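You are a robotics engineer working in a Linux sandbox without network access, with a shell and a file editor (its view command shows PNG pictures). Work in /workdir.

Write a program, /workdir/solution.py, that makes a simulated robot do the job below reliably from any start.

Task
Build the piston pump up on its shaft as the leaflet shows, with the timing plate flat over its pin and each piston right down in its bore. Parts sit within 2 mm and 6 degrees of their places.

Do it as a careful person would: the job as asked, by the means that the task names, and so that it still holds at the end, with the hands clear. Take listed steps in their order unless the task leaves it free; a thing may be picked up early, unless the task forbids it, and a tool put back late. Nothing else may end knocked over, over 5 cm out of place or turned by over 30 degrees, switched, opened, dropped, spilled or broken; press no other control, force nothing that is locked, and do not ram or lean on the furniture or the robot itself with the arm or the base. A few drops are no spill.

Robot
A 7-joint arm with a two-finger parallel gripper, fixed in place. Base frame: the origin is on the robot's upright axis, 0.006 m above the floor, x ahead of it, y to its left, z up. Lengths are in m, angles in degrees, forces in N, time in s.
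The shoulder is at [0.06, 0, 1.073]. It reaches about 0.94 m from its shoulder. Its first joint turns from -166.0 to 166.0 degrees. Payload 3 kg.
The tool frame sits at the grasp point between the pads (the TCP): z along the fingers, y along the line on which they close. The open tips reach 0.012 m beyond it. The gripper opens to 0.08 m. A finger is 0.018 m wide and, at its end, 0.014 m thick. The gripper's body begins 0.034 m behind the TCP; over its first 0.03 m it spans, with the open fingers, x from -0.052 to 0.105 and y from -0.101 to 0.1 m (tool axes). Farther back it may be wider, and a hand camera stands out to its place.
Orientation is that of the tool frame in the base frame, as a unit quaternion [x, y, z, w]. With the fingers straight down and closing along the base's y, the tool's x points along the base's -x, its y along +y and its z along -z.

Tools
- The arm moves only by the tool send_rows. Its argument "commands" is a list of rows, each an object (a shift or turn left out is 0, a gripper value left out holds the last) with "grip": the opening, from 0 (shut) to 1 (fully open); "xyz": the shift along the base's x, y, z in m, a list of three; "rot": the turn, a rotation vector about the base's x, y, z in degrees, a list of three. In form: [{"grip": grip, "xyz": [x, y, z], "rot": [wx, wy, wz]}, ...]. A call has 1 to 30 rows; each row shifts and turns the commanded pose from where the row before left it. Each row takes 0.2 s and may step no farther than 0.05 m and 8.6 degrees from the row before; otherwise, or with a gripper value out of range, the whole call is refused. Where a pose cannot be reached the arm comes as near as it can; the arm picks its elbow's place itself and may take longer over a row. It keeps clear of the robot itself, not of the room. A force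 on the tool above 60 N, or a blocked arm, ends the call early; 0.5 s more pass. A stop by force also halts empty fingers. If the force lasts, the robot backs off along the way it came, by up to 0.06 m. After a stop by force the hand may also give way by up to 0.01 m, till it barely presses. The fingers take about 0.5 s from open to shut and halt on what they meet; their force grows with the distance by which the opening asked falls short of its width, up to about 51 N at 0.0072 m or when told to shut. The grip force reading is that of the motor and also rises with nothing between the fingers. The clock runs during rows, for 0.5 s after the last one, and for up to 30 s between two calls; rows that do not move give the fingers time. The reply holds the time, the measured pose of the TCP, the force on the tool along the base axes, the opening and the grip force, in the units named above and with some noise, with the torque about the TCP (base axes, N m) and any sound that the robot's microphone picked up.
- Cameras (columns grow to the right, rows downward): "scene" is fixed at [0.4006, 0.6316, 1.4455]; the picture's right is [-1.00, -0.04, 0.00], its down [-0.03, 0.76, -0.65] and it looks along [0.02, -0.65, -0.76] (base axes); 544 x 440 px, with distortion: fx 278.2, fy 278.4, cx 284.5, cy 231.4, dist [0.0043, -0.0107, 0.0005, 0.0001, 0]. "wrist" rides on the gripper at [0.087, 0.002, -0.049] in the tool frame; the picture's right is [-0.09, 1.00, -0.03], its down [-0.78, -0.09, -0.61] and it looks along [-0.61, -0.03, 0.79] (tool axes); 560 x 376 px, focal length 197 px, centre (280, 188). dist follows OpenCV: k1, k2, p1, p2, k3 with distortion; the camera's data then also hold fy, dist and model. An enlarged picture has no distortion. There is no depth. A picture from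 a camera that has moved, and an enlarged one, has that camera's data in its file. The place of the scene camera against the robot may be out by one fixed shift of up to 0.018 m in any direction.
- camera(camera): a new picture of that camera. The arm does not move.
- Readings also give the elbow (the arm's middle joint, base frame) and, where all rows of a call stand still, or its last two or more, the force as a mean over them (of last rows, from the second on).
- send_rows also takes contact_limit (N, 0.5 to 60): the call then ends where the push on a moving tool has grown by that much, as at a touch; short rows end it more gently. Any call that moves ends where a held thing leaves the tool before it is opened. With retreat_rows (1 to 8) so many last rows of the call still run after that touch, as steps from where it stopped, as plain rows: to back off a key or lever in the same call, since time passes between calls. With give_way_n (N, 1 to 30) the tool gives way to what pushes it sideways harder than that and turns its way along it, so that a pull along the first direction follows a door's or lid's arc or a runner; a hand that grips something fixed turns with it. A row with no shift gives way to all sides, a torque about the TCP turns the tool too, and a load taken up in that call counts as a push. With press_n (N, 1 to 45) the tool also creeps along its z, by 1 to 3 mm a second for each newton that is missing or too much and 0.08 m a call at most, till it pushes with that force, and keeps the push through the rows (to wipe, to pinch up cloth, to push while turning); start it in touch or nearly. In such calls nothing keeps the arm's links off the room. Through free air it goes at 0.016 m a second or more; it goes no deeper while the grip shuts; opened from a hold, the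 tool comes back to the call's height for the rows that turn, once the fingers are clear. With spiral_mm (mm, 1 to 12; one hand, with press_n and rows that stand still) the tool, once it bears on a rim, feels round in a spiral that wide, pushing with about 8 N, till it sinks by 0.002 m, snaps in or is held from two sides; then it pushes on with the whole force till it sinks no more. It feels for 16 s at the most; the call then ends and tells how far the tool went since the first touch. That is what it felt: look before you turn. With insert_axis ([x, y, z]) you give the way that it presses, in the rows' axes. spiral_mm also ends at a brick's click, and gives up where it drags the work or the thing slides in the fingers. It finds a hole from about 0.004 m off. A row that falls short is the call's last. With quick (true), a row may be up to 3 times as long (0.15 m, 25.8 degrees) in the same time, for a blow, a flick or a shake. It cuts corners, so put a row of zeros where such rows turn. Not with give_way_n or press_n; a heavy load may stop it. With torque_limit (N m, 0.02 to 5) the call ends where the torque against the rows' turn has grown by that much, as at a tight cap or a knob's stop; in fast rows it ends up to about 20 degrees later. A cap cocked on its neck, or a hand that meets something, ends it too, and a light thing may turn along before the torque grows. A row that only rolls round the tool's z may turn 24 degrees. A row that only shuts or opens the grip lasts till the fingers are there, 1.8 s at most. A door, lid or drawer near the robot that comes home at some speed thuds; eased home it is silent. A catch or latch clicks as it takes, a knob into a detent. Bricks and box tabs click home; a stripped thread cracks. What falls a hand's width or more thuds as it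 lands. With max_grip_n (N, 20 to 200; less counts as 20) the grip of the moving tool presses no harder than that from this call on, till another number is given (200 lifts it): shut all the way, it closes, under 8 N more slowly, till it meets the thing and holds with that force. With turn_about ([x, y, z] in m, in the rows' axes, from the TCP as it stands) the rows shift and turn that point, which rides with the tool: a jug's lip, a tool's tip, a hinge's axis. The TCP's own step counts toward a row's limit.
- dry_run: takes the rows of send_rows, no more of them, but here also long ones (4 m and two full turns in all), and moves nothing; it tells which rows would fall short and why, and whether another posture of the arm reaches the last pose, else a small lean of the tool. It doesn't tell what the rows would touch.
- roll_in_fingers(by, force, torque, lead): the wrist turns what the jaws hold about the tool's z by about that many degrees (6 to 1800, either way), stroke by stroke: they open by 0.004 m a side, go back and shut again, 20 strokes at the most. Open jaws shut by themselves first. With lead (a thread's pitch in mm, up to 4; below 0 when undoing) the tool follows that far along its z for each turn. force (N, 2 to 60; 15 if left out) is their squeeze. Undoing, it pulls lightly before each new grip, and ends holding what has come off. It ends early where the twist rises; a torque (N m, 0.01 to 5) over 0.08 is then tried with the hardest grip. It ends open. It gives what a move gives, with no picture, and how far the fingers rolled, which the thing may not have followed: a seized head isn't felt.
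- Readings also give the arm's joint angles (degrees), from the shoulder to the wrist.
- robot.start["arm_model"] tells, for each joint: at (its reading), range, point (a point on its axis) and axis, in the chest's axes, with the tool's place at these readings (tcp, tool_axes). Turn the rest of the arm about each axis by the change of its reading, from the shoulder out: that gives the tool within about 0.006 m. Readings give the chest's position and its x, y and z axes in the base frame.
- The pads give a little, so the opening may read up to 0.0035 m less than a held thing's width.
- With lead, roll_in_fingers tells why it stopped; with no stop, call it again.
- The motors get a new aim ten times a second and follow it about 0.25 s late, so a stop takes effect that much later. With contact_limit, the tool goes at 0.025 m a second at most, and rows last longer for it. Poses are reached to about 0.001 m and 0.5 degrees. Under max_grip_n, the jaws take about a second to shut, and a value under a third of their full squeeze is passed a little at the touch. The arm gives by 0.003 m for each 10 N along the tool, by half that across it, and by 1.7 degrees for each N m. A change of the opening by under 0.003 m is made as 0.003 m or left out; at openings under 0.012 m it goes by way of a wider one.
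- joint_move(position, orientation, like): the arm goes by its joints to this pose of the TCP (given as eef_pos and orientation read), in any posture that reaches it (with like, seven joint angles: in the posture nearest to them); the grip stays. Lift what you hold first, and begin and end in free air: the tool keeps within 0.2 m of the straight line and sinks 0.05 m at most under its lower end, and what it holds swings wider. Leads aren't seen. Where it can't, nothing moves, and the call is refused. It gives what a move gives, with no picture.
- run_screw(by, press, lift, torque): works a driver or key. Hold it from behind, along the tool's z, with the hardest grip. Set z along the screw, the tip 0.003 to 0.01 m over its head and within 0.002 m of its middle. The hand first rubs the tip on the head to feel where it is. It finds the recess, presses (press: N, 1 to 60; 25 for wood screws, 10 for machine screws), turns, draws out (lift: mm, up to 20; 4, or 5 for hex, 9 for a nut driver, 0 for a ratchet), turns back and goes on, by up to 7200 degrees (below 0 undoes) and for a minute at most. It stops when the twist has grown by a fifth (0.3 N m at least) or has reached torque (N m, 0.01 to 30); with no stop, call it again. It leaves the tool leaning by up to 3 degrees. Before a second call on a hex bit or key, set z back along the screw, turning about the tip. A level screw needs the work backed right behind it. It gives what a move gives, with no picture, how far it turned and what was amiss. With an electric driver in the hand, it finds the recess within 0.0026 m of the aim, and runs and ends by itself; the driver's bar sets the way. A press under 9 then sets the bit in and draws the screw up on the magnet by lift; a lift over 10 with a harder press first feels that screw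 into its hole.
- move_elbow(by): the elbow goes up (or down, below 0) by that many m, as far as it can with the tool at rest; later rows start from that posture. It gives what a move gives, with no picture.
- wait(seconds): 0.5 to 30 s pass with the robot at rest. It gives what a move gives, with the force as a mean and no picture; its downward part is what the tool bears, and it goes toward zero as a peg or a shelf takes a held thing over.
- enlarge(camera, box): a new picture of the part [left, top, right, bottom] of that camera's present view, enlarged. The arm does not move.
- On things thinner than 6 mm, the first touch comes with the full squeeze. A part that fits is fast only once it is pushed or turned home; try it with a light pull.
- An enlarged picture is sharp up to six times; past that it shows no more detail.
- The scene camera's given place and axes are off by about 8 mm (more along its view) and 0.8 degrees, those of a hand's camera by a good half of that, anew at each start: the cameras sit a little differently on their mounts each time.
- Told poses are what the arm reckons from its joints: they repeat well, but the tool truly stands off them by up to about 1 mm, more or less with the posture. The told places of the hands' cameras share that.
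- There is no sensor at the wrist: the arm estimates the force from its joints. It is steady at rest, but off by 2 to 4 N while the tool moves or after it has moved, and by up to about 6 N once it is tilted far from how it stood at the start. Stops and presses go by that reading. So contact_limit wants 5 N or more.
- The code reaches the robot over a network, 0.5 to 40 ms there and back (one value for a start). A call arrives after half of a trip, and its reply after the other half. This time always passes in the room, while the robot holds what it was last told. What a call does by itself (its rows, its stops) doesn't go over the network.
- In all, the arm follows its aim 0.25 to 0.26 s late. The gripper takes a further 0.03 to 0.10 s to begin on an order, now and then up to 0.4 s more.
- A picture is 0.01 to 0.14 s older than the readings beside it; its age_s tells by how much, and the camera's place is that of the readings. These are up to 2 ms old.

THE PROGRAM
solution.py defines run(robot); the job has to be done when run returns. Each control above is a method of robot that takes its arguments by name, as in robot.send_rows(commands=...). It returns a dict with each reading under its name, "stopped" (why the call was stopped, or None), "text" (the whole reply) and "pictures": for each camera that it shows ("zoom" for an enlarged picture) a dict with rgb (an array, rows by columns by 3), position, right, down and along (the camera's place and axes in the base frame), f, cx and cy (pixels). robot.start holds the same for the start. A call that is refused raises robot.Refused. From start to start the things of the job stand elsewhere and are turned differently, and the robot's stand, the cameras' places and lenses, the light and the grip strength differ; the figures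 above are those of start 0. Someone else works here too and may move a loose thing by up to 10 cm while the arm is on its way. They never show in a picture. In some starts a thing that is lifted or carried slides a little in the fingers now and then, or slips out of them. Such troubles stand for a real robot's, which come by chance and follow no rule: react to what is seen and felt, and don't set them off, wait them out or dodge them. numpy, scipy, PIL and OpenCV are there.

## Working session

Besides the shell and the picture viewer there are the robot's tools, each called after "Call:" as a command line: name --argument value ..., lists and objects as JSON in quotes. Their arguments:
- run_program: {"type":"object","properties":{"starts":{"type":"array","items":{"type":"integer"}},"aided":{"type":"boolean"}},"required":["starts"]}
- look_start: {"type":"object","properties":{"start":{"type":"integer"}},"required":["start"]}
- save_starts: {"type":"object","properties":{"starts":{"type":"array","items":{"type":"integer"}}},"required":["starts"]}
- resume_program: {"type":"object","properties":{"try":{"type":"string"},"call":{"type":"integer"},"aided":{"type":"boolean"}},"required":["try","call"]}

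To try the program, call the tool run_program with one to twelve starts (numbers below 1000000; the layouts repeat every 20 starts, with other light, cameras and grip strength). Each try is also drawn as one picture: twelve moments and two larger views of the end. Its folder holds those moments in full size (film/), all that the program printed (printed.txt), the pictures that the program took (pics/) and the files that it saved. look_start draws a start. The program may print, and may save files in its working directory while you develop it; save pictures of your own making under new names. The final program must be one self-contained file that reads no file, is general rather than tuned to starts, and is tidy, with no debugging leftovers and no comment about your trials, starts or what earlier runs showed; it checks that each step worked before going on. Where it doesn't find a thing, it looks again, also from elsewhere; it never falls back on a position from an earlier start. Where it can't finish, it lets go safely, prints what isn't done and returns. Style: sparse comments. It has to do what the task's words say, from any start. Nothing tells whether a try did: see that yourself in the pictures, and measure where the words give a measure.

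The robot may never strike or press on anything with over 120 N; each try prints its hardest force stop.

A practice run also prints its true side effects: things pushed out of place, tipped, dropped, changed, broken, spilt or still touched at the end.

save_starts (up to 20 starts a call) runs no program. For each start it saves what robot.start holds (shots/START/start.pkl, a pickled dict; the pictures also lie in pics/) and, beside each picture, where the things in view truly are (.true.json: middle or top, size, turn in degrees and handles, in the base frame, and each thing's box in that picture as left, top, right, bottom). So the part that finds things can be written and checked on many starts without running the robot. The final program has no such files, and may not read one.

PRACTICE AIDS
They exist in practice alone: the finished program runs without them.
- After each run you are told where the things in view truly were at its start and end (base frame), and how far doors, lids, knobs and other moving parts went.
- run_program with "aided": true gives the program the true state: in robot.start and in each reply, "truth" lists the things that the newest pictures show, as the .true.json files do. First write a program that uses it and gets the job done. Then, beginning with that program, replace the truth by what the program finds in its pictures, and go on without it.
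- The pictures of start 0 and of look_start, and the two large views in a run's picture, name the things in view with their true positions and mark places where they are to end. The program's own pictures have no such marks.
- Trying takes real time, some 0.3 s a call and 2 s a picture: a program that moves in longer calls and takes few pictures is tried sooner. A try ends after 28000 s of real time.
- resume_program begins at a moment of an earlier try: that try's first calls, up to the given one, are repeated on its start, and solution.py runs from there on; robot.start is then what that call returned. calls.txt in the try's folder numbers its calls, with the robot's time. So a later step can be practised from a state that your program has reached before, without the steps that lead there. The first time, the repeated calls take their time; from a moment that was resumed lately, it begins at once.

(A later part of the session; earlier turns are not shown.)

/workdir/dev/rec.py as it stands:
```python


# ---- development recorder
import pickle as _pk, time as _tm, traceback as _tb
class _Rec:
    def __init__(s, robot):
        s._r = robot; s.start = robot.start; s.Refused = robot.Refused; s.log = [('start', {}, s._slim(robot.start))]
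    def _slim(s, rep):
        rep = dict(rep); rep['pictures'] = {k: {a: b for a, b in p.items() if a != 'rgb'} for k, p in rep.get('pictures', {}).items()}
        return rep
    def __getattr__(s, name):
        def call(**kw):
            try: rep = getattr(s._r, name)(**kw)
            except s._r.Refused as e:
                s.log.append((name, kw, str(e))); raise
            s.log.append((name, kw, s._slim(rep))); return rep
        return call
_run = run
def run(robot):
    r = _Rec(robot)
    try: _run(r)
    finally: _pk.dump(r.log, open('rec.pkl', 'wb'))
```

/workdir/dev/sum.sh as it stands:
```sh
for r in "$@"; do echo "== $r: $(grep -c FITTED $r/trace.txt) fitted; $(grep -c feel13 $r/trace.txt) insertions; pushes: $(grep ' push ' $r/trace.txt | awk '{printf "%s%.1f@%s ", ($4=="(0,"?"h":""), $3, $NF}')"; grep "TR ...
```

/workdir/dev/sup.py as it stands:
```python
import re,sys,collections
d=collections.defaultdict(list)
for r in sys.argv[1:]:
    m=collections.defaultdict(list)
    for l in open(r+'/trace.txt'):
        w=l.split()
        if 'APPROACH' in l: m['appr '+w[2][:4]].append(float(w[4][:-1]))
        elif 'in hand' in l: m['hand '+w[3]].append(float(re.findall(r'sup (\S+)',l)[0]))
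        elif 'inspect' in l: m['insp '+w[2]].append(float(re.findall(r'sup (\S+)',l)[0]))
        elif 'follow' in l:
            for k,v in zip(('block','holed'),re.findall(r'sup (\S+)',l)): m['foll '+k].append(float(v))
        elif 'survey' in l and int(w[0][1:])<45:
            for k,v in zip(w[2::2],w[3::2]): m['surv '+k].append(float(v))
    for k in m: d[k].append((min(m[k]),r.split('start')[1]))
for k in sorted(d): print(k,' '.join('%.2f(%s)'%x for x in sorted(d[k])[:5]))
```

Call:
run_program --starts '[82,83,84,85,86,87,88,89,90,94,95,97]'

```text
start 82: the program ran to its end; ended at 530 s after 361 calls; force stops 0; side effects: none; picture: runs/034_start82/film.png
truly, at the start (base frame, m): timing plate middle [0.377, 0.541, 0.75], turned 1.0 degrees; piston barrel middle [0.443, 0.388, 0.759], turned -25.0 degrees; retainer guide middle [0.275, 0.436, 0.746], turned -79.0 degrees; retainer plate middle [0.299, 0.603, 0.749], turned -28.0 degrees; thrust plate middle [0.734, 0.194, 0.751], turned -9.0 degrees; slipper piston middle [0.605, 0.364, 0.766], turned -39.0 degrees; slipper piston middle [0.641, 0.336, 0.766], turned -39.0 degrees; slipper piston middle [0.714, 0.343, 0.766], turned -159.0 degrees; slipper piston middle [0.666, 0.245, 0.766], turned -44.0 degrees; slipper piston middle [0.567, 0.255, 0.766], turned 169.0 degrees; slipper piston middle [0.582, 0.21, 0.766], turned 178.0 degrees; slipper piston middle [0.636, 0.17, 0.766], turned 85.0 degrees; piston pump board middle [0.463, 0.395, 0.745], turned -39.0 degrees; port block middle [0.518, 0.464, 0.8], turned -39.0 degrees
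truly, at the end (base frame, m): timing plate middle [0.519, 0.464, 0.784], turned -39.0 degrees; piston barrel middle [0.519, 0.464, 0.807], turned -39.0 degrees; retainer plate middle [0.519, 0.464, 0.837], turned -38.0 degrees; thrust plate middle [0.519, 0.464, 0.853], turned 16.0 degrees; slipper piston middle [0.531, 0.449, 0.822], turned 15.0 degrees; slipper piston middle [0.515, 0.446, 0.822], turned -169.0 degrees; port block middle [0.518, 0.464, 0.8], turned -39.0 degrees; piston pump board middle [0.464, 0.395, 0.745], turned -39.0 degrees; leaflet middle [0.698, 0.667, 0.864], turned -26.0 degrees

start 83: the program ran to its end; ended at 699 s after 551 calls; force stops 0; side effects: none; picture: runs/034_start83/film.png
truly, at the start (base frame, m): timing plate middle [0.432, 0.375, 0.761], turned 3.0 degrees; piston barrel middle [0.487, 0.169, 0.77], turned 29.0 degrees; retainer guide middle [0.422, 0.122, 0.757], turned 65.0 degrees; retainer plate middle [0.353, 0.435, 0.76], turned -26.0 degrees; thrust plate middle [0.795, 0.034, 0.762], turned -2.0 degrees; slipper piston middle [0.665, 0.204, 0.777], turned -37.0 degrees; slipper piston middle [0.701, 0.176, 0.777], turned -37.0 degrees; slipper piston middle [0.737, 0.149, 0.777], turned -37.0 degrees; slipper piston middle [0.696, 0.096, 0.777], turned 53.0 degrees; slipper piston middle [0.629, 0.094, 0.777], turned -93.0 degrees; slipper piston middle [0.657, 0.039, 0.777], turned 108.0 degrees; slipper piston middle [0.689, 0.006, 0.777], turned 144.0 degrees; leaflet middle [0.645, 0.519, 0.875], turned -39.0 degrees
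truly, at the end (base frame, m): timing plate middle [0.576, 0.302, 0.795], turned -37.0 degrees; piston barrel middle [0.576, 0.302, 0.818], turned 13.0 degrees; retainer plate middle [0.576, 0.302, 0.847], turned -39.0 degrees; thrust plate middle [0.576, 0.302, 0.864], turned 25.0 degrees; slipper piston middle [0.588, 0.288, 0.833], turned -13.0 degrees; slipper piston middle [0.559, 0.294, 0.833], turned -76.0 degrees; slipper piston middle [0.572, 0.283, 0.833], turned -66.0 degrees; port block middle [0.576, 0.302, 0.811], turned -37.0 degrees; piston pump board middle [0.523, 0.232, 0.756], turned -37.0 degrees; leaflet middle [0.645, 0.519, 0.875], turned -39.0 degrees
stopped in row 4: the held thing left the tool; the commanded pose is now the measured one
stopped in row 14: the held thing left the tool; the commanded pose is now the measured one
stopped in row 3: the held thing left the tool; the commanded pose is now the measured one

start 84: the program ran to its end; ended at 535 s after 382 calls; force stops 0; side effects: none; picture: runs/034_start84/film.png
truly, at the start (base frame, m): timing plate middle [0.365, 0.571, 0.766], turned 5.0 degrees; piston barrel middle [0.308, 0.385, 0.775], turned 62.0 degrees; retainer guide middle [0.241, 0.595, 0.762], turned 56.0 degrees; retainer plate middle [0.286, 0.626, 0.765], turned -24.0 degrees; thrust plate middle [0.741, 0.25, 0.767], turned -86.0 degrees; slipper piston middle [0.597, 0.415, 0.782], turned -35.0 degrees; slipper piston middle [0.633, 0.39, 0.782], turned -35.0 degrees; slipper piston middle [0.669, 0.364, 0.782], turned -35.0 degrees; slipper piston middle [0.737, 0.35, 0.782], turned 43.0 degrees; slipper piston middle [0.52, 0.265, 0.782], turned 1.0 degrees; slipper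 piston middle [0.593, 0.263, 0.782], turned -152.0 degrees; slipper piston middle [0.648, 0.199, 0.782], turned 71.0 degrees
truly, at the end (base frame, m): timing plate middle [0.507, 0.505, 0.799], turned -35.0 degrees; piston barrel middle [0.506, 0.505, 0.821], turned 69.0 degrees; retainer plate middle [0.506, 0.505, 0.85], turned -34.0 degrees; thrust plate middle [0.506, 0.505, 0.866], turned -57.0 degrees; slipper piston middle [0.504, 0.487, 0.836], turned -56.0 degrees; slipper piston middle [0.519, 0.492, 0.836], turned -94.0 degrees; slipper piston middle [0.49, 0.496, 0.836], turned 37.0 degrees; port block middle [0.506, 0.505, 0.815], turned -35.0 degrees; piston pump board middle [0.458, 0.436, 0.761], turned -35.0 degrees; leaflet middle [0.635, 0.702, 0.881], turned -43.0 degrees

start 85: the program ran to its end; ended at 512 s after 350 calls; force stops 0; side effects: none; picture: runs/034_start85/film.png
truly, at the start (base frame, m): timing plate middle [0.595, 0.342, 0.759], turned -19.0 degrees; piston barrel middle [0.456, 0.287, 0.768], turned -95.0 degrees; retainer guide middle [0.58, 0.254, 0.755], turned 57.0 degrees; retainer plate middle [0.547, 0.424, 0.758], turned -48.0 degrees; thrust plate middle [0.79, -0.1, 0.76], turned -59.0 degrees; slipper piston middle [0.691, 0.106, 0.775], turned 15.0 degrees; slipper piston middle [0.762, 0.069, 0.775], turned -59.0 degrees; slipper piston middle [0.784, 0.031, 0.775], turned -59.0 degrees; slipper piston middle [0.863, -0.035, 0.775], turned 4.0 degrees; slipper piston middle [0.657, -0.006, 0.775], turned -57.0 degrees; slipper piston middle [0.679, -0.042, 0.775], turned -128.0 degrees; slipper piston middle [0.712, -0.053, 0.775], turned -52.0 degrees
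truly, at the end (base frame, m): timing plate middle [0.696, 0.224, 0.791], turned -59.0 degrees; piston barrel middle [0.696, 0.225, 0.813], turned -111.0 degrees; retainer plate middle [0.696, 0.225, 0.842], turned -60.0 degrees; thrust plate middle [0.696, 0.225, 0.858], turned -29.0 degrees; slipper piston middle [0.686, 0.21, 0.828], turned 22.0 degrees; slipper piston middle [0.678, 0.224, 0.828], turned -148.0 degrees; slipper piston middle [0.702, 0.208, 0.828], turned 17.0 degrees; port block middle [0.696, 0.225, 0.807], turned -59.0 degrees; piston pump board middle [0.623, 0.182, 0.754], turned -59.0 degrees; leaflet middle [0.956, 0.291, 0.874], turned -58.0 degrees

start 86: the program ran to its end; ended at 562 s after 425 calls; force stops 0; side effects: none; picture: runs/034_start86/film.png
truly, at the start (base frame, m): timing plate middle [0.473, 0.322, 0.756], turned -4.0 degrees; piston barrel middle [0.414, 0.154, 0.765], turned 91.0 degrees; retainer guide middle [0.457, 0.109, 0.752], turned 138.0 degrees; retainer plate middle [0.403, 0.39, 0.755], turned -33.0 degrees; thrust plate middle [0.785, -0.06, 0.757], turned -44.0 degrees; slipper piston middle [0.679, 0.129, 0.772], turned -44.0 degrees; slipper piston middle [0.711, 0.098, 0.772], turned -44.0 degrees; slipper piston middle [0.744, 0.067, 0.772], turned -44.0 degrees; slipper piston middle [0.783, 0.061, 0.772], turned 101.0 degrees; slipper piston middle [0.621, -0.012, 0.772], turned 78.0 degrees; slipper piston middle [0.661, -0.033, 0.772], turned -128.0 degrees; slipper piston middle [0.696, -0.035, 0.772], turned -20.0 degrees
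truly, at the end (base frame, m): timing plate middle [0.604, 0.234, 0.789], turned -44.0 degrees; piston barrel middle [0.604, 0.234, 0.812], turned 110.0 degrees; retainer plate middle [0.605, 0.234, 0.841], turned -44.0 degrees; thrust plate middle [0.604, 0.233, 0.857], turned -11.0 degrees; slipper piston middle [0.615, 0.219, 0.826], turned 54.0 degrees; slipper piston middle [0.587, 0.228, 0.826], turned 72.0 degrees; slipper piston middle [0.599, 0.216, 0.826], turned 137.0 degrees; port block middle [0.604, 0.234, 0.805], turned -44.0 degrees; piston pump board middle [0.544, 0.172, 0.751], turned -44.0 degrees; leaflet middle [0.79, 0.368, 0.87], turned -51.0 degrees

start 87: the program ran to its end; ended at 606 s after 494 calls; force stops 0; side effects: none; picture: runs/034_start87/film.png
truly, at the start (base frame, m): timing plate middle [0.581, 0.405, 0.76], turned -19.0 degrees; piston barrel middle [0.391, 0.333, 0.769], turned -82.0 degrees; retainer guide middle [0.385, 0.492, 0.757], turned 6.0 degrees; retainer plate middle [0.533, 0.484, 0.759], turned -48.0 degrees; thrust plate middle [0.777, -0.024, 0.761], turned -59.0 degrees; slipper piston middle [0.725, 0.177, 0.776], turned -59.0 degrees; slipper piston middle [0.748, 0.14, 0.776], turned -59.0 degrees; slipper piston middle [0.77, 0.104, 0.776], turned -59.0 degrees; slipper piston middle [0.791, 0.031, 0.776], turned 134.0 degrees; slipper piston middle [0.657, 0.094, 0.776], turned -50.0 degrees; slipper piston middle [0.652, -0.01, 0.776], turned -177.0 degrees; slipper piston middle [0.688, -0.02, 0.776], turned 145.0 degrees; piston pump board middle [0.611, 0.249, 0.756], turned -59.0 degrees; port block middle [0.68, 0.292, 0.807], turned -59.0 degrees
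truly, at the end (base frame, m): timing plate middle [0.682, 0.292, 0.792], turned -59.0 degrees; piston barrel middle [0.682, 0.292, 0.813], turned -109.0 degrees; retainer plate middle [0.682, 0.292, 0.841], turned -57.0 degrees; thrust plate middle [0.682, 0.292, 0.857], turned -27.0 degrees; slipper piston middle [0.688, 0.276, 0.827], turned 2.0 degrees; slipper piston middle [0.673, 0.277, 0.827], turned 143.0 degrees; port block middle [0.682, 0.292, 0.807], turned -59.0 degrees; piston pump board middle [0.611, 0.249, 0.756], turned -59.0 degrees; leaflet middle [0.896, 0.461, 0.875], turned -71.0 degrees

start 88: the program ran to its end; ended at 585 s after 403 calls; force stops 0; side effects: none; picture: runs/034_start88/film.png
truly, at the start (base frame, m): timing plate middle [0.502, 0.464, 0.755], turned 2.0 degrees; piston barrel middle [0.333, 0.376, 0.764], turned 98.0 degrees; retainer guide middle [0.329, 0.511, 0.751], turned 175.0 degrees; retainer plate middle [0.425, 0.524, 0.754], turned -27.0 degrees; thrust plate middle [0.854, 0.114, 0.756], turned -38.0 degrees; slipper piston middle [0.728, 0.293, 0.771], turned -38.0 degrees; slipper piston middle [0.764, 0.265, 0.771], turned -38.0 degrees; slipper piston middle [0.799, 0.238, 0.771], turned -38.0 degrees; slipper piston middle [0.85, 0.236, 0.771], turned 21.0 degrees; slipper piston middle [0.673, 0.204, 0.771], turned 98.0 degrees; slipper piston middle [0.727, 0.158, 0.771], turned 90.0 degrees; slipper piston middle [0.8, 0.135, 0.771], turned 166.0 degrees
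truly, at the end (base frame, m): timing plate middle [0.642, 0.39, 0.788], turned -38.0 degrees; piston barrel middle [0.642, 0.39, 0.81], turned 65.0 degrees; retainer plate middle [0.642, 0.39, 0.84], turned -38.0 degrees; thrust plate middle [0.642, 0.389, 0.856], turned -130.0 degrees; slipper piston middle [0.638, 0.372, 0.825], turned 110.0 degrees; port block middle [0.642, 0.389, 0.804], turned -38.0 degrees; piston pump board middle [0.589, 0.322, 0.75], turned -38.0 degrees; leaflet middle [0.67, 0.621, 0.869], turned -40.0 degrees
stopped in row 4: the held thing left the tool; the commanded pose is now the measured one

start 89: the program ran to its end; ended at 595 s after 420 calls; force stops 0; side effects: none; picture: runs/034_start89/film.png
truly, at the start (base frame, m): timing plate middle [0.607, 0.429, 0.754], turned -9.0 degrees; piston barrel middle [0.433, 0.476, 0.763], turned -33.0 degrees; retainer guide middle [0.622, 0.242, 0.75], turned -115.0 degrees; retainer plate middle [0.542, 0.505, 0.753], turned -38.0 degrees; thrust plate middle [0.886, -0.001, 0.755], turned -54.0 degrees; slipper piston middle [0.799, 0.212, 0.77], turned -49.0 degrees; slipper piston middle [0.829, 0.177, 0.77], turned -49.0 degrees; slipper piston middle [0.859, 0.143, 0.77], turned -49.0 degrees; slipper piston middle [0.889, 0.064, 0.77], turned -146.0 degrees; slipper piston middle [0.741, 0.112, 0.77], turned -146.0 degrees; slipper piston middle [0.771, 0.077, 0.77], turned -12.0 degrees; slipper piston middle [0.812, 0.007, 0.77], turned -154.0 degrees
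truly, at the end (base frame, m): timing plate middle [0.733, 0.326, 0.788], turned -49.0 degrees; piston barrel middle [0.733, 0.326, 0.811], turned -50.0 degrees; retainer plate middle [0.733, 0.327, 0.841], turned -50.0 degrees; thrust plate middle [0.733, 0.326, 0.858], turned -103.0 degrees; port block middle [0.732, 0.326, 0.805], turned -49.0 degrees; piston pump board middle [0.665, 0.269, 0.749], turned -49.0 degrees; leaflet middle [0.871, 0.491, 0.868], turned -53.0 degrees
stopped in row 11: the held thing left the tool; the commanded pose is now the measured one

start 90: the program ran to its end; ended at 675 s after 575 calls; force stops 0; side effects: none; picture: runs/034_start90/film.png
truly, at the start (base frame, m): timing plate middle [0.641, 0.372, 0.755], turned -17.0 degrees; piston barrel middle [0.598, 0.195, 0.763], turned -113.0 degrees; retainer guide middle [0.431, 0.451, 0.751], turned 52.0 degrees; retainer plate middle [0.59, 0.452, 0.754], turned -46.0 degrees; thrust plate middle [0.852, -0.062, 0.756], turned -57.0 degrees; slipper piston middle [0.794, 0.142, 0.77], turned -57.0 degrees; slipper piston middle [0.818, 0.106, 0.77], turned -57.0 degrees; slipper piston middle [0.842, 0.069, 0.77], turned -57.0 degrees; slipper piston middle [0.899, 0.013, 0.77], turned -132.0 degrees; slipper piston middle [0.675, 0.051, 0.77], turned -48.0 degrees; slipper piston middle [0.75, 0.019, 0.77], turned -63.0 degrees; slipper piston middle [0.807, -0.003, 0.77], turned -176.0 degrees
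truly, at the end (base frame, m): timing plate middle [0.748, 0.259, 0.787], turned -57.0 degrees; piston barrel middle [0.747, 0.259, 0.809], turned -109.0 degrees; retainer plate middle [0.748, 0.26, 0.837], turned -58.0 degrees; thrust plate middle [0.748, 0.259, 0.854], turned -114.0 degrees; slipper piston middle [0.754, 0.242, 0.825], turned -88.0 degrees; port block middle [0.747, 0.259, 0.803], turned -57.0 degrees; piston pump board middle [0.676, 0.214, 0.75], turned -57.0 degrees; leaflet middle [0.906, 0.378, 0.869], turned -62.0 degrees

start 94: the program ran to its end; ended at 612 s after 511 calls; force stops 0; side effects: none; picture: runs/034_start94/film.png
truly, at the start (base frame, m): timing plate middle [0.515, 0.369, 0.758], turned -15.0 degrees; piston barrel middle [0.345, 0.444, 0.767], turned 13.0 degrees; retainer guide middle [0.473, 0.212, 0.755], turned 47.0 degrees; retainer plate middle [0.461, 0.446, 0.757], turned -44.0 degrees; thrust plate middle [0.734, -0.061, 0.759], turned 31.0 degrees; slipper piston middle [0.674, 0.15, 0.774], turned -55.0 degrees; slipper piston middle [0.699, 0.114, 0.774], turned -55.0 degrees; slipper piston middle [0.723, 0.079, 0.774], turned -55.0 degrees; slipper piston middle [0.772, 0.02, 0.774], turned -60.0 degrees; slipper piston middle [0.583, 0.036, 0.774], turned -171.0 degrees; slipper piston middle [0.635, 0.027, 0.774], turned 113.0 degrees; slipper piston middle [0.66, -0.009, 0.774], turned 128.0 degrees; piston pump board middle [0.554, 0.215, 0.754], turned -55.0 degrees
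truly, at the end (base frame, m): timing plate middle [0.623, 0.262, 0.79], turned -55.0 degrees; piston barrel middle [0.623, 0.262, 0.812], turned -3.0 degrees; retainer plate middle [0.623, 0.262, 0.84], turned -54.0 degrees; thrust plate middle [0.623, 0.262, 0.855], turned 65.0 degrees; slipper piston middle [0.63, 0.246, 0.826], turned 8.0 degrees; slipper piston middle [0.606, 0.26, 0.826], turned 76.0 degrees; slipper piston middle [0.614, 0.247, 0.826], turned -164.0 degrees; port block middle [0.623, 0.262, 0.806], turned -55.0 degrees; piston pump board middle [0.555, 0.215, 0.754], turned -55.0 degrees; leaflet middle [0.889, 0.354, 0.873], turned -54.0 degrees

start 95: the program ran to its end; ended at 599 s after 481 calls; force stops 0; side effects: none; picture: runs/034_start95/film.png
truly, at the start (base frame, m): timing plate middle [0.404, 0.407, 0.752], turned 3.0 degrees; piston barrel middle [0.372, 0.287, 0.761], turned 37.0 degrees; retainer guide middle [0.382, 0.191, 0.748], turned 144.0 degrees; retainer plate middle [0.325, 0.466, 0.751], turned -26.0 degrees; thrust plate middle [0.755, 0.054, 0.753], turned 159.0 degrees; slipper piston middle [0.637, 0.238, 0.768], turned -37.0 degrees; slipper piston middle [0.674, 0.21, 0.768], turned -37.0 degrees; slipper piston middle [0.64, 0.162, 0.768], turned -110.0 degrees; slipper piston middle [0.777, 0.122, 0.768], turned 179.0 degrees; slipper piston middle [0.602, 0.128, 0.768], turned 176.0 degrees; slipper piston middle [0.632, 0.079, 0.768], turned -77.0 degrees; slipper piston middle [0.679, 0.127, 0.768], turned 52.0 degrees; piston pump board middle [0.495, 0.264, 0.747], turned -37.0 degrees; port block middle [0.547, 0.334, 0.802], turned -37.0 degrees
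truly, at the end (base frame, m): timing plate middle [0.548, 0.335, 0.785], turned -37.0 degrees; piston barrel middle [0.548, 0.335, 0.808], turned 14.0 degrees; retainer plate middle [0.548, 0.335, 0.838], turned -38.0 degrees; thrust plate middle [0.548, 0.335, 0.854], turned -174.0 degrees; slipper piston middle [0.561, 0.32, 0.823], turned 29.0 degrees; slipper piston middle [0.545, 0.317, 0.823], turned -52.0 degrees; slipper piston middle [0.532, 0.326, 0.823], turned 24.0 degrees; port block middle [0.548, 0.335, 0.802], turned -37.0 degrees; piston pump board middle [0.495, 0.265, 0.747], turned -37.0 degrees; leaflet middle [0.623, 0.521, 0.866], turned -35.0 degrees

start 97: the program ran to its end; ended at 588 s after 404 calls; force stops 0; side effects: none; picture: runs/034_start97/film.png
truly, at the start (base frame, m): timing plate middle [0.403, 0.486, 0.751], turned 9.0 degrees; piston barrel middle [0.166, 0.395, 0.76], turned -172.0 degrees; retainer guide middle [0.514, 0.281, 0.747], turned -45.0 degrees; retainer plate middle [0.321, 0.536, 0.75], turned -20.0 degrees; thrust plate middle [0.789, 0.184, 0.752], turned -31.0 degrees; slipper piston middle [0.645, 0.345, 0.767], turned -31.0 degrees; slipper piston middle [0.649, 0.29, 0.767], turned -114.0 degrees; slipper piston middle [0.762, 0.318, 0.767], turned -67.0 degrees; slipper piston middle [0.721, 0.26, 0.767], turned -82.0 degrees; slipper piston middle [0.594, 0.241, 0.767], turned -128.0 degrees; slipper piston middle [0.64, 0.196, 0.767], turned 172.0 degrees; slipper piston middle [0.697, 0.118, 0.767], turned -108.0 degrees
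truly, at the end (base frame, m): timing plate middle [0.549, 0.429, 0.784], turned -31.0 degrees; piston barrel middle [0.55, 0.43, 0.806], turned 175.0 degrees; retainer plate middle [0.55, 0.43, 0.835], turned -31.0 degrees; thrust plate middle [0.55, 0.429, 0.851], turned -12.0 degrees; slipper piston middle [0.563, 0.417, 0.821], turned 30.0 degrees; slipper piston middle [0.534, 0.42, 0.821], turned -175.0 degrees; slipper piston middle [0.548, 0.412, 0.821], turned -108.0 degrees; port block middle [0.549, 0.429, 0.8], turned -31.0 degrees; piston pump board middle [0.505, 0.357, 0.746], turned -31.0 degrees; leaflet middle [0.597, 0.696, 0.866], turned -38.0 degrees
stopped in row 10: the held thing left the tool; the commanded pose is now the measured one
stopped in row 4: the held thing left the tool; the commanded pose is now the measured one
```

```bash
cd /workdir && ls runs | tail -15 && N=5 sh dev/sum.sh runs/034_* 2>&1 | cut -c1-220 | head -120
```

```text
033_start79
033_start80
033_start81
034_start82
034_start83
034_start84
034_start85
034_start86
034_start87
034_start88
034_start89
034_start90
034_start94
034_start95
034_start97
== runs/034_start82: 12 fitted; 12 insertions; pushes: -0.1@11 0.2@11 0.1@12 -0.1@14 -0.0@13 -0.0@11 -0.0@14 
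== runs/034_start83: 12 fitted; 12 insertions; pushes: h-1.0@15 -0.5@37 -0.2@32 0.1@34 h-0.5@13 0.2@22 -0.3@34 h-0.1@15 0.2@42 h-2.1@22 0.1@36 
#53 TROUBLE stopped in row 4: the held thing left the tool; the commanded pose is now the measured o
#251 TROUBLE stopped in row 14: the held thing left the tool; the commanded pose is now the measured
#370 TROUBLE stopped in row 3: the held thing left the tool; the commanded pose is now the measured 
== runs/034_start84: 12 fitted; 12 insertions; pushes: -0.4@16 -0.3@12 -0.3@14 0.1@14 0.1@17 -0.1@15 0.0@12 
== runs/034_start85: 12 fitted; 12 insertions; pushes: 0.2@14 -0.2@10 -0.1@9 -0.1@15 -0.1@12 0.1@13 0.2@12 
== runs/034_start86: 12 fitted; 12 insertions; pushes: -0.0@14 0.1@17 0.1@28 -0.1@19 -0.1@22 h-1.2@10 0.1@26 0.2@22 
== runs/034_start87: 12 fitted; 12 insertions; pushes: -0.1@27 h-1.1@14 -0.1@42 h-0.8@6 -0.1@24 0.6@30 h-1.1@15 0.4@41 -0.3@30 -0.1@33 
== runs/034_start88: 12 fitted; 12 insertions; pushes: -0.2@14 -0.1@13 0.1@15 -0.0@13 -0.3@15 -0.2@13 0.1@17 
#194 TROUBLE stopped in row 4: the held thing left the tool; the commanded pose is now the measured 
== runs/034_start89: 12 fitted; 12 insertions; pushes: -0.2@19 0.1@13 -0.3@19 0.0@18 -0.1@14 0.2@19 0.1@14 
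#73 TROUBLE stopped in row 11: the held thing left the tool; the commanded pose is now the measured 
== runs/034_start90: 12 fitted; 12 insertions; pushes: h-1.3@18 0.5@51 h-0.9@16 0.2@45 h-0.2@17 -0.3@53 h-0.1@17 0.4@50 h1.3@14 0.5@41 h1.4@17 1.4@49 h-0.3@17 0.7@51 
== runs/034_start94: 12 fitted; 12 insertions; pushes: -0.1@29 h-0.6@17 -0.0@47 h-0.4@8 0.1@26 h-1.4@12 0.0@27 h-0.9@14 -0.1@44 h1.5@12 0.6@34 h-0.8@13 0.1@38 
== runs/034_start95: 12 fitted; 12 insertions; pushes: h-0.6@14 -0.2@41 -0.2@30 h-0.3@12 -0.3@29 0.2@32 0.1@26 0.1@25 h-0.9@11 -0.1@31 
== runs/034_start97: 12 fitted; 12 insertions; pushes: 0.7@14 0.1@15 0.4@23 -0.1@13 -0.1@15 0.1@16 0.1@15 
#73 TROUBLE stopped in row 10: the held thing left the tool; the commanded pose is now the measured 
#377 TROUBLE stopped in row 4: the held thing left the tool; the commanded pose is now the measured 
```

```bash
cd /workdir && python3 dev/sup.py runs/034_* 2>&1 | cut -c1-200 | head -60; wc -l src/*.py; cat dev/build.sh; cat dev/sum.sh
```

```text
appr barr 0.70(90) 0.71(82) 0.72(88) 0.76(95) 0.78(84)
appr guid 0.73(82) 0.73(90) 0.74(88) 0.75(84) 0.75(95)
appr pist 0.62(82) 0.62(90) 0.66(85) 0.66(87) 0.67(84)
appr reta 0.68(82) 0.71(90) 0.73(84) 0.74(85) 0.74(87)
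appr thru 0.67(82) 0.70(90) 0.72(88) 0.73(84) 0.73(85)
appr timi 0.75(82) 0.75(90) 0.75(95) 0.77(84) 0.77(85)
foll block 1.00(82) 1.00(83) 1.00(84) 1.00(85) 1.00(86)
foll holed 0.42(90) 0.51(82) 0.53(88) 0.54(89) 0.55(84)
hand barr 0.62(90) 0.65(82) 0.65(88) 0.66(95) 0.70(85)
hand guid 0.54(82) 0.57(84) 0.57(90) 0.59(85) 0.62(88)
hand pist 0.00(82) 0.00(85) 0.00(88) 0.00(97) 0.58(89)
hand reta 0.61(90) 0.65(85) 0.66(82) 0.67(95) 0.68(88)
hand thru 0.58(95) 0.61(85) 0.61(86) 0.62(82) 0.62(89)
hand timi 0.70(82) 0.71(90) 0.71(97) 0.72(84) 0.73(95)
insp barr 0.15(89) 0.73(90) 0.74(82) 0.76(88) 0.79(85)
insp guid 0.60(82) 0.64(85) 0.64(90) 0.65(84) 0.68(87)
insp pist 0.00(83) 0.69(82) 0.73(85) 0.73(90) 0.73(97)
insp reta 0.69(90) 0.70(82) 0.71(88) 0.72(84) 0.72(85)
insp thru 0.65(90) 0.66(82) 0.66(85) 0.67(86) 0.68(88)
insp timi 0.78(95) 0.79(97) 0.80(86) 0.82(82) 0.82(90)
surv barr 0.70(95) 0.71(82) 0.76(97) 0.77(87) 0.80(83)
surv guid 0.60(95) 0.66(83) 0.72(90) 0.76(88) 0.77(82)
surv pist 0.48(84) 0.50(88) 0.52(94) 0.58(90) 0.60(97)
surv reta 0.64(90) 0.66(82) 0.67(88) 0.69(95) 0.70(85)
surv thru 0.52(90) 0.66(85) 0.67(87) 0.67(97) 0.69(82)
surv timi 0.65(82) 0.67(90) 0.67(95) 0.68(88) 0.69(97)
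  344 src/a_geometry.py
  354 src/b_vision.py
  181 src/c_robot.py
  309 src/d_bench.py
  476 src/e_job.py
 1664 total
cd /workdir && cat src/*.py dev/trace.py dev/rec.py > solution.py && python3 -c "import ast;ast.parse(open('solution.py').read())"
for r in "$@"; do echo "== $r: $(grep -c FITTED $r/trace.txt) fitted; $(grep -c feel13 $r/trace.txt) insertions; pushes: $(grep ' push ' $r/trace.txt | awk '{printf "%s%.1f@%s ", ($4=="(0,"?"h":""), $3, $NF}')"; grep "TROUBLE\|PUT DOWN\|heard\|FAULT" $r/trace.txt | cut -c1-100 | head -${N:-12}; done
```

```bash
cd /workdir && cat src/e_job.py
```

```text
# ---------------------------------------------------------------- planning

SPINS = np.arange(28) * 360 / 28
# `direct`: the part can be seated without setting it down for another grasp.
Grasp = namedtuple("Grasp", "pose opening direct")


def span(held):
    """The width of a part between the fingers."""
    part = PARTS[held.shape]
    return held.scale * (part.height if abs(held.pose[1, 2]) > 0.7 else part.width)


def edge_on(held):
    """Whether the camera sees too little of a held disc's face to measure it."""
    return PARTS[held.shape] not in (PISTON, GUIDE) and held.pose[0, 2] < -0.2


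def fingers_at(place, yaw, tilt, bite):
    """The hand with its pads' middle over a place and its fingertips `bite` below it."""
    corner = 8.7 * abs(polar(1, tilt)).sum()
    return hand_pose(np.add(place, [0, 0, corner - bite]), yaw, tilt) @ shift(0, 0, -3)


def likeness(a, b):
    """Counts whether two grasps put the fingertips, and then the rest of the hand, in much the same places."""
    tips = [apply(grasp.pose, [[0, side * (grasp.opening / 2 + 7), 5] for side in (-1, 1)])[:, :2] for grasp in (a, b)]
    apart = min(norm(tips[0] - other, axis=1).max() for other in (tips[1], tips[1][::-1]))
    return (apart < 3 + a.opening / 15) * (1 + 0.3 * (norm(between(a.pose, b.pose)[3:]) < 16))


def grasps(body):
    """Groups of hand poses for taking a part, the better groups first, and how much higher each may be."""
    part = PARTS[body.shape]
    if not on_its_side(body):
        top, tilts = (body, part.tilts) if lean(body.pose) < 90 else (turned_over(body), (48, 40, -25, -15, 0))
        return [[top.pose @ fingers_at((0, 0, 0), spin, tilt, part.bite * body.scale) for spin in SPINS]
                for tilt in tilts], part.bite - 2.5
    toward, bite = bearing(body.pose[:, 2]), 7 if part is PISTON else 10
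    holds = [body.point(0, 0, -depth) for depth in {PISTON: (5, 25, 45), GUIDE: (10,)}.get(part, (part.height / 2,))]
    slants = [(180, -25)] * (part is not PISTON) + [(0, 45), (0, 52), (0, 38)]
    groups = [[fingers_at(holds[0], toward + side, tilt, bite)] for side, tilt in slants]
    groups += [[fingers_at(hold, toward + side, tilt, bite) for hold in holds for side in (0, 180)]
               for tilt in (0, 20, -20)]
    if part is PISTON:
        groups.append([fingers_at(body.point(0, 0, -27.5), toward + side, 0, 6) @ shift(aside, 0, 0)
                       for side in (90, -90) for aside in (-4, 4)])
    return groups, bite - 4


class Planner:
    def __init__(self, arm, bench):
        self.arm, self.bench = arm, bench
        self.failed = []

    def seats(self, part):
        """The poses in which the next part may end."""
        bench = self.bench
        seat = raised(bench.block.pose, part.top * bench.scale)
        if part in (RETAINER, PISTON):
            holes = bench.fitted[bench.holed()].pose
            seat = raised(holes, seat[2, 3] - holes[2, 3])
        if part is RETAINER:
            seat[:2, 3] = bench.block.place[:2]
        if part is not PISTON:
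            return [seat]
        bores = [seat @ shift(*bench.scale * at, 0) for at in BORES]
        return [bore for bore in bores if all(norm(bore[:3, 3] - body.place) > 8 for body in bench.fitted)]

    def room(self, pose, opening, most, target=None):
        """How far the hand has to stay over a pose, and what that pose costs."""
        bench, cost = self.bench, strain(pose)
        if cost > 150 or pose[2, 2] > -0.3:
            return 0, np.inf
        points = apply(pose, hand_points(round(opening)))
        fixed = bench.pump() + [bench.mat()]
        near, lift = points[clearance(points, fixed) < most + 2], 0.0
        while len(near) and lift <= most and (gap := clearance(near + [0, 0, lift], fixed).min()) < 0.9:
            lift += 1.0 - gap
        others = [body for body in bench.loose if body is not target and norm(body.place - pose[:3, 3]) < 220]
        free = clearance(points + [0, 0, lift], others).min()
        if lift > most or free < 2:
            return lift, np.inf
        leaflet = Body(LEAFLET_ROOM, bench.block.pose).distance(points[::3]).min()
        beside = bench.block.distance(points + [0, 0, lift + 12]).min()
        return lift, (cost + lift + 0.5 * max(0, 15 - free) ** 2 + 5 * max(0, 5 - leaflet)
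                      + max(0, 8 - beside) ** 2)

    def endings(self, held, slack=0):
        """The poses in which a held part can be seated, with their costs, best first."""
        part, options = PARTS[held.shape], []
        for seat in self.seats(part):
            spins = np.arange(0, 359, part.period) if part.period else SPINS
            if part is PISTON:
                radial = bearing(seat[:3, 3] - self.bench.block.place) - hand_values(seat @ inv(held.pose))[3]
                spins = radial + np.array([-15, 0, 15, 165, 180, 195])
            for spin in spins:
                end = seat @ turn("z", spin)
                options.append((self.room(end @ inv(held.pose), span(held) + 3, part.gap + slack)[1], end))
        return sorted((option for option in options if option[0] < np.inf), key=lambda option: option[0])

    def reachable(self, *poses):
        over = self.bench.overhead
        return self.arm.reaches(*[p for pose in poses for p in (over(pose), pose, over(pose))])

    def best_grasp(self, body, spare):
        """The best grasp from which a part can be seated, else one from which it can be moved."""
        groups, most = grasps(body)
        best, least, others = None, np.inf, []
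        for rank, group in enumerate(groups):
            picks = []
            for pose in group:
                opening = span(body.at(inv(pose) @ body.pose)) + spare
                lift, cost = self.room(pose, opening, most, body)
                grasp = Grasp(raised(pose, lift), opening, False)
                if cost < np.inf:
                    picks.append((cost + 4 * rank + 300 * sum(likeness(grasp, old) for old in self.failed), grasp))
            picks.sort(key=lambda pick: pick[0])
            others += picks[:2]
            if lean(body.pose) > 40 and body.shape is not PISTON.shape:
                continue
            for cost, grasp in picks[:None if body.shape is TIMING.shape else 3]:
                held = body.at(inv(grasp.pose) @ body.pose)
                for more, end in self.endings(held)[:2] if cost < least and not edge_on(held) else ():
                    if cost + more < least - 1 and self.reachable(grasp.pose, end @ inv(held.pose)):
                        best, least = (cost, grasp._replace(direct=True)), cost + more
            if best and best[0] < 4 * rank + 8:
                break
        for cost, grasp in sorted(others, key=lambda pick: pick[0]):
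            if (not best or cost + 200 < best[0]) and self.reachable(grasp.pose):
                return cost, grasp
        return best or (np.inf, None)

    def grasp(self, body):
        """Opens the fingers less where there is no other way."""
        cost, grasp = self.best_grasp(body, 14)
        if cost > 300:
            grasp = min((cost, grasp), self.best_grasp(body, 6), key=lambda pick: pick[0])[1]
        return grasp

    def resting_pose(self, held, spot):
        """The hand's pose for setting a part on the mat: upright, or else lying handy for a slanted grasp."""
        ahead, options = bearing(spot - SHOULDER), []
        steady = 3 if held.shape is PISTON.shape else 46
        righted = bearing([-held.pose[2, 2], held.pose[0, 2]])
        for yaw, tilt in itertools.product(ahead + np.arange(-65, 160, 45), np.arange(-35, 55, 5) + righted % 5):
            body = held.at(hand_pose((0, 0, 0), yaw, tilt) @ held.pose)
            corners, leaning = body.corners(), lean(body.pose)
            pose = hand_pose(spot - [*corners.mean(0)[:2], corners[:, 2].min()], yaw, tilt)
            lift, cost = self.room(pose, span(held) + 8, 8)
            if leaning > steady:
                leaning = 200 + abs(leaning - 90) + abs(wrap(bearing(body.pose[:, 2]) - ahead - 115)) / 4
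            options.append((cost + leaning + abs(tilt) / 10, raised(pose, lift)))
        for cost, pose in sorted(options, key=lambda option: option[0])[:30]:
            if cost < np.inf and self.reachable(pose):
                return pose
        return hand_pose(spot + [0, 0, 14], ahead)


# ---------------------------------------------------------------- the job

ORDER = (TIMING, BARREL, GUIDE, RETAINER) + (PISTON,) * 7 + (THRUST,)
IN_BORE = 29.7
TRIES_PER_PART = 24


def in_seat(body, seat):
    period = PARTS[body.shape].period
    turned = wrap(bearing(body.pose[:, 0]) - bearing(seat[:, 0]), period) if period else 0
    off = body.place - seat[:3, 3]
    return (body.support > LIKELY and norm(off[:2]) < 2.5 and abs(off[2]) < 1.6
            and lean(body.pose) < 4 and abs(turned) < 4)


class Job:
    def __init__(self, robot):
        self.arm = Arm(robot)
        self.eye = Eye(robot, self.arm)
        self.bench = Bench(self.arm, self.eye)
        self.planner = Planner(self.arm, self.bench)
        self.held, self.tries = None, TRIES_PER_PART

    @property
    def left(self):
        return ORDER[len(self.bench.fitted):]

    def find(self, part):
        bench = self.bench
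        searches = ({}, {"fallen": part, "swing": 35},
                    {"fallen": part, "swing": -25, "rows": (-260, -90, 80), "columns": range(-420, 421, 210)})
        for search in searches:
            if not bench.known(part):
                bench.survey(**search)
        if not bench.known(part):
            self.tries -= TRIES_PER_PART // 4
            raise Trouble(f"the {part.name} was not found")

        def effort(body):
            failures = sum(norm(grasp.pose[:3, 3] - body.place) < 25 for grasp in self.planner.failed)
            on_pump = norm((body.place - bench.block.place)[:2]) < 45
            doubt = norm(body.place - SHOULDER) if part is PISTON else -body.support
            return not on_pump, failures + on_its_side(body), doubt
        return min(bench.known(part), key=effort)

    def hover(self, body):
        """Plans a grasp and brings the hand over it, or just over the part if there is none."""
        grasp = self.planner.grasp(body)
        if not grasp:
            self.bench.view(body.place, bearing(body.place - SHOULDER))
            return None
        over = raised(grasp.pose, body.corners()[:, 2].max() + 30 - grasp.pose[2, 3])
        if norm(between(self.arm.aim, over)) < 20:
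            self.arm.go(over, opening=max(40, grasp.opening))
        else:
            self.bench.travel(over, max(40, grasp.opening))
        return grasp

    def approach(self, part):
        """Hovers over a part, looking again at each stage. Returns it and its grasp."""
        bench = self.bench
        body = self.find(part)
        bench.view(body.place, bearing(body.place - SHOULDER) + 40)
        bench.scan(body.place, (110, 110), part if lean(body.pose) > 6 else None)
        if not bench.known(part):
            raise Trouble(f"the {part.name} is no longer where it was")
        body = min(bench.known(part), key=lambda other: norm(other.place - body.place))
        if lying_piston(body):
            body = bench.view_sides(body)
        if part is BARREL and on_its_side(body):
            body = bench.view_end(body)
        for _ in range(4):
            grasp = self.hover(body)
            seen = body if lying_piston(body) else bench.look_closer(body)
            if grasp and norm(seen.place - body.place) < 5 and lean(inv(body.pose) @ seen.pose) < 4:
                pose = shift(*seen.place - body.place) @ grasp.pose
                lift, _ = self.planner.room(pose, grasp.opening, 3, seen)
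                return seen, grasp._replace(pose=raised(pose, lift))
            body = seen
        raise Trouble(f"there is no way to take the {part.name}")

    def pick(self, part):
        """Returns whether the part can be seated as it is held."""
        bench, arm = self.bench, self.arm
        body, grasp = self.approach(part)
        pose = grasp.pose
        width = span(body.at(inv(pose) @ body.pose))
        clear = raised(pose, arm.aim[2, 3] - pose[2, 3])
        arm.go(raised(clear, -4), opening=grasp.opening)
        self.planner.failed.append(grasp)
        arm.lower(pose)
        if arm.pose[2, 3] > pose[2, 3] + 2.2:
            raise Trouble(f"the hand met something on its way down to the {part.name}")
        bench.loose.remove(body)
        arm.grip(width + 3)
        self.held = body.at(inv(arm.pose) @ body.pose)
        arm.grip(0)
        if abs(arm.opening + 1.2 - width) > min(6, width / 2):
            self.held = None
            raise Trouble(f"the fingers missed the {part.name}")
        if norm((body.place - bench.block.place)[:2]) < 45:
            clear = raised(bench.overhead(pose), -20)
        if not arm.feel(clear, 22, step=5):
            arm.feel(pose, 10)
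            self.held = None
            raise Trouble(f"the {part.name} is caught on something")
        self.planner.failed.clear()
        return grasp.direct

    def look_in_hand(self):
        """Measures how the part sits between the fingers. Returns whether it was made out."""
        expected, best, least = self.held.at(self.arm.pose @ self.held.pose), None, FAINT
        for margin, slide, swings in ((7, 5, (-4, 0, 4)), (25, 15, range(-80, 81, 4))):
            shot = self.eye.close_up(expected, margin)
            hand = self.bench.hand(shot)
            screens = [hand] + self.bench.pump()
            if expected.outline(shot.eye, screens).shape[1] < 45:
                break
            guesses = [self.held.at(hand.pose @ turn("y", a) @ self.held.pose) for a in swings]
            seen = locate(shot, guesses, slide, FREE, screens)
            if seen.support > least:
                best = seen.at(inv(hand.pose) @ seen.pose, seen.support)
            if seen.support > CLEAR:
                break
            least = max(SURE, seen.support + 0.05)
        self.held = best or self.held
        return bool(best)

    def release(self):
        self.arm.relax()
        self.arm.grip(span(self.held) + 6)
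        self.held = None
        self.arm.go(raised(self.arm.aim, self.bench.level(SHAFT_TOP) + 40 - self.arm.aim[2, 3]), step=10)

    def put_down(self):
        spot = self.bench.bare_spot()
        self.look_in_hand()
        pose = self.planner.resting_pose(self.held, spot)
        self.bench.travel(raised(pose, 55))
        self.arm.lower(pose)
        self.release()
        self.bench.view(spot, bearing(spot - SHOULDER))
        self.bench.scan(spot, (100, 100), self.left[0])

    def carry(self, goal):
        """Goes there with both the part and the hand higher than the shaft."""
        lowest = apply(goal, np.vstack([self.held.corners(), hand_points(round(span(self.held)))]))[:, 2].min()
        clear = raised(goal, max(0, self.bench.level(SHAFT_TOP) + 15 - lowest))
        self.arm.go(raised(self.arm.aim, max(0, clear[2, 3] - self.arm.aim[2, 3])), clear, goal)

    def insert(self, part):
        """Lowers the held part into its seat and lets go. Returns the seat."""
        bench, arm = self.bench, self.arm
        above = (part.entry + part.height - part.top) * bench.scale + 4
        end = None
        for attempt, aside in enumerate(((0, 0), (0, 0), *polar(0.8, np.arange(0, 360, 120)))):
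            if end is None:
                ends = (end for _, end in self.planner.endings(self.held, 1.5)[:12]
                        if self.planner.reachable(end @ inv(self.held.pose)))
                if (end := next(ends, None)) is None:
                    break
                self.carry(raised(end @ inv(self.held.pose), above + 12))
            before = self.planner.seats(part)[0]
            bench.follow(self.held)
            if not self.look_in_hand():
                raise Trouble(f"the {part.name} can't be made out in the fingers")
            end = self.planner.seats(part)[0] @ inv(before) @ end
            if not part.period:
                end = end @ turn("z", bearing((inv(end) @ arm.pose @ self.held.pose)[:, 0]))
            goal = shift(*aside, 0) @ end @ inv(self.held.pose)
            lift, cost = self.planner.room(goal, span(self.held) + 3, part.gap + 2)
            if cost == np.inf:
                end = None
                continue
            arm.go(raised(goal, above), step=5)
            deep = goal[2, 3] + (max(lift + 4, 26 * bench.scale) if part is PISTON else lift + 1)
            if not arm.feel(raised(goal, lift + 0.3), 13) and (attempt or part is PISTON) and arm.pose[2, 3] > deep:
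                arm.push(deep, 0, 26 + 4 * attempt)
            felt = arm.pose @ self.held.pose
            self.look_in_hand()
            seen = arm.pose @ self.held.pose
            now = seen if norm((seen - felt)[:3, 3]) > 2 or lean(seen) > 8 else felt
            if lean(now) < 8 and now[2, 3] - end[2, 3] < (IN_BORE * bench.scale if part is PISTON else lift + 2):
                self.release()
                return end
            arm.go(raised(goal, above + 8), step=5)
        raise Trouble(f"the {part.name} would not go in")

    def press(self, seat):
        """Pushes a piston home with the shut fingertips. Returns whether it felt home."""
        arm = self.arm
        radial = bearing(seat[:3, 3] - self.bench.block.place)
        home = min((hand_pose(seat[:3, 3] + [0, 0, 11.7], radial + side) for side in (180, 0)),
                   key=lambda pose: strain(pose) + norm(between(arm.aim, pose)[3:]) / 10)
        arm.go(raised(home, 42))
        arm.grip(0)
        arm.feel(home, 6, step=4)
        proud = arm.push(home[2, 3], 4, 52)
        arm.go(raised(home, 42), step=10)
        if abs(proud) < 2:
            self.bench.move_pump(shift(0, 0, proud / 2))
        return proud < 2

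    def inspect(self, guesses):
        shot = self.eye.zoom(np.vstack([guess.corners() for guess in guesses]), 8)
        seen = locate(shot, guesses, 3, FREE, self.bench.pump() + [self.bench.hand(shot)])
        return seen if seen.support > CLEAR or colour_fits(shot, seen) else seen.at(seen.pose, 0.0)

    def settle(self, part, seat):
        """Presses a piston down, and sees that the part lies in its seat."""
        bench = self.bench
        guesses = [Body(part.shape, raised(seat, dz), bench.scale) for dz in (0, 4)]
        if part is PISTON and not (self.press(seat) or self.press(seat)):
            raise Trouble("the piston does not go right down")
        for swing in (None, 0, 90):
            if swing is not None:
                self.arm.go(hand_pose(bench.block.point(0, 0, SHAFT_TOP + 40), bearing(seat[:3, 3] - SHOULDER) + swing))
            seen = self.inspect(guesses)
            if in_seat(seen, seat):
                pose = seat @ turn("z", bearing(seen.pose[:, 0]) - bearing(seat[:, 0]))
                bench.fitted.append(seen.at(pose))
                return
        raise Trouble(f"the {part.name} is not in its seat")

    def check_pump(self):
        """Sees whether the last part still lies right, and whether the next one has ended up on the pump."""
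        bench = self.bench
        ahead = bearing(bench.block.place - SHOULDER)
        bench.travel(hand_pose(bench.block.place + [*polar(20, ahead), SHAFT_TOP + 60], ahead), 80)
        bench.follow()
        if bench.fitted and bench.fitted[-1].shape is not PISTON.shape:
            last = bench.fitted.pop()
            seen = self.inspect(spun(last, PARTS[last.shape].period))
            if seen.support < 0.55 or in_seat(seen, last.pose):
                bench.fitted.append(last)
        part = self.left[0]
        seats = self.planner.seats(part)
        rises = np.arange(0, min(part.entry + part.height - part.top, 45), 4)
        seen = self.inspect([guess for seat in seats for rise in rises
                             for guess in spun(Body(part.shape, raised(seat, rise), bench.scale), part.period, 8)])
        if seen.support < SURE or bench.mistaken(seen):
            return
        bench.loose = [body for body in bench.loose if norm(body.place - seen.place) > 10]
        seat = min(seats, key=lambda seat: norm(seat[:3, 3] - seen.place))
        off = seen.place - seat[:3, 3]
        if in_seat(seen, seat) or (part is PISTON and norm(off[:2]) < 4 and off[2] < IN_BORE * bench.scale):
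            self.settle(part, seat @ turn("z", 0 if part is PISTON else -wrap(
                bearing(seat[:, 0]) - bearing(seen.pose[:, 0]))))
        else:
            bench.loose.append(seen)

    def let_go(self):
        """Leaves the hand empty and clear of everything."""
        arm = self.arm
        if self.held:
            arm.grip(0)
            if abs(arm.opening - span(self.held)) > 7.5:
                self.held = None
        if self.held:
            arm.go(self.bench.overhead(arm.aim), step=8)
            self.put_down()
        else:
            arm.grip(arm.opening + 8)
            arm.go(self.bench.overhead(arm.aim), step=10)

    def take_stock(self):
        """After a mishap: empties the hand and finds out where things are now."""
        bench, part, place = self.bench, self.left[0], self.arm.pose[:3, 3]
        self.let_go()
        if norm((place - bench.block.place)[:2]) < 110:
            self.check_pump()
        for swing, fallen in ((0, None), (0, part), (80, part)):
            if len(bench.known(part)) < self.left.count(part):
                bench.view(place, bearing(place - SHOULDER) + swing)
                bench.scan(place, (130, 130), fallen)

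    def fit_next(self):
        part = self.left[0]
        if self.pick(part):
            self.settle(part, self.insert(part))
        else:
            self.put_down()

    def set_up(self):
        self.bench.find_block()
        self.bench.calibrate()
        self.bench.survey()

    def manages(self, step):
        try:
            step()
        except (Trouble, self.arm.robot.Refused, np.linalg.LinAlgError) as trouble:
            print(trouble)
            return False
        return True

    def run(self):
        step, fitted = self.set_up, 0
        while self.left and self.tries > 0:
            self.tries -= 1
            if self.manages(step):
                step = self.fit_next
            elif step != self.set_up:
                step = self.take_stock
            if len(self.bench.fitted) > fitted:
                fitted, self.tries = len(self.bench.fitted), TRIES_PER_PART
        for _ in range(3 if self.bench.block else 0):
            if self.manages(self.let_go):
                break
        if self.left:
            print("Not fitted: " + ", ".join(part.name for part in self.left))


def run(robot):
    Job(robot).run()
```

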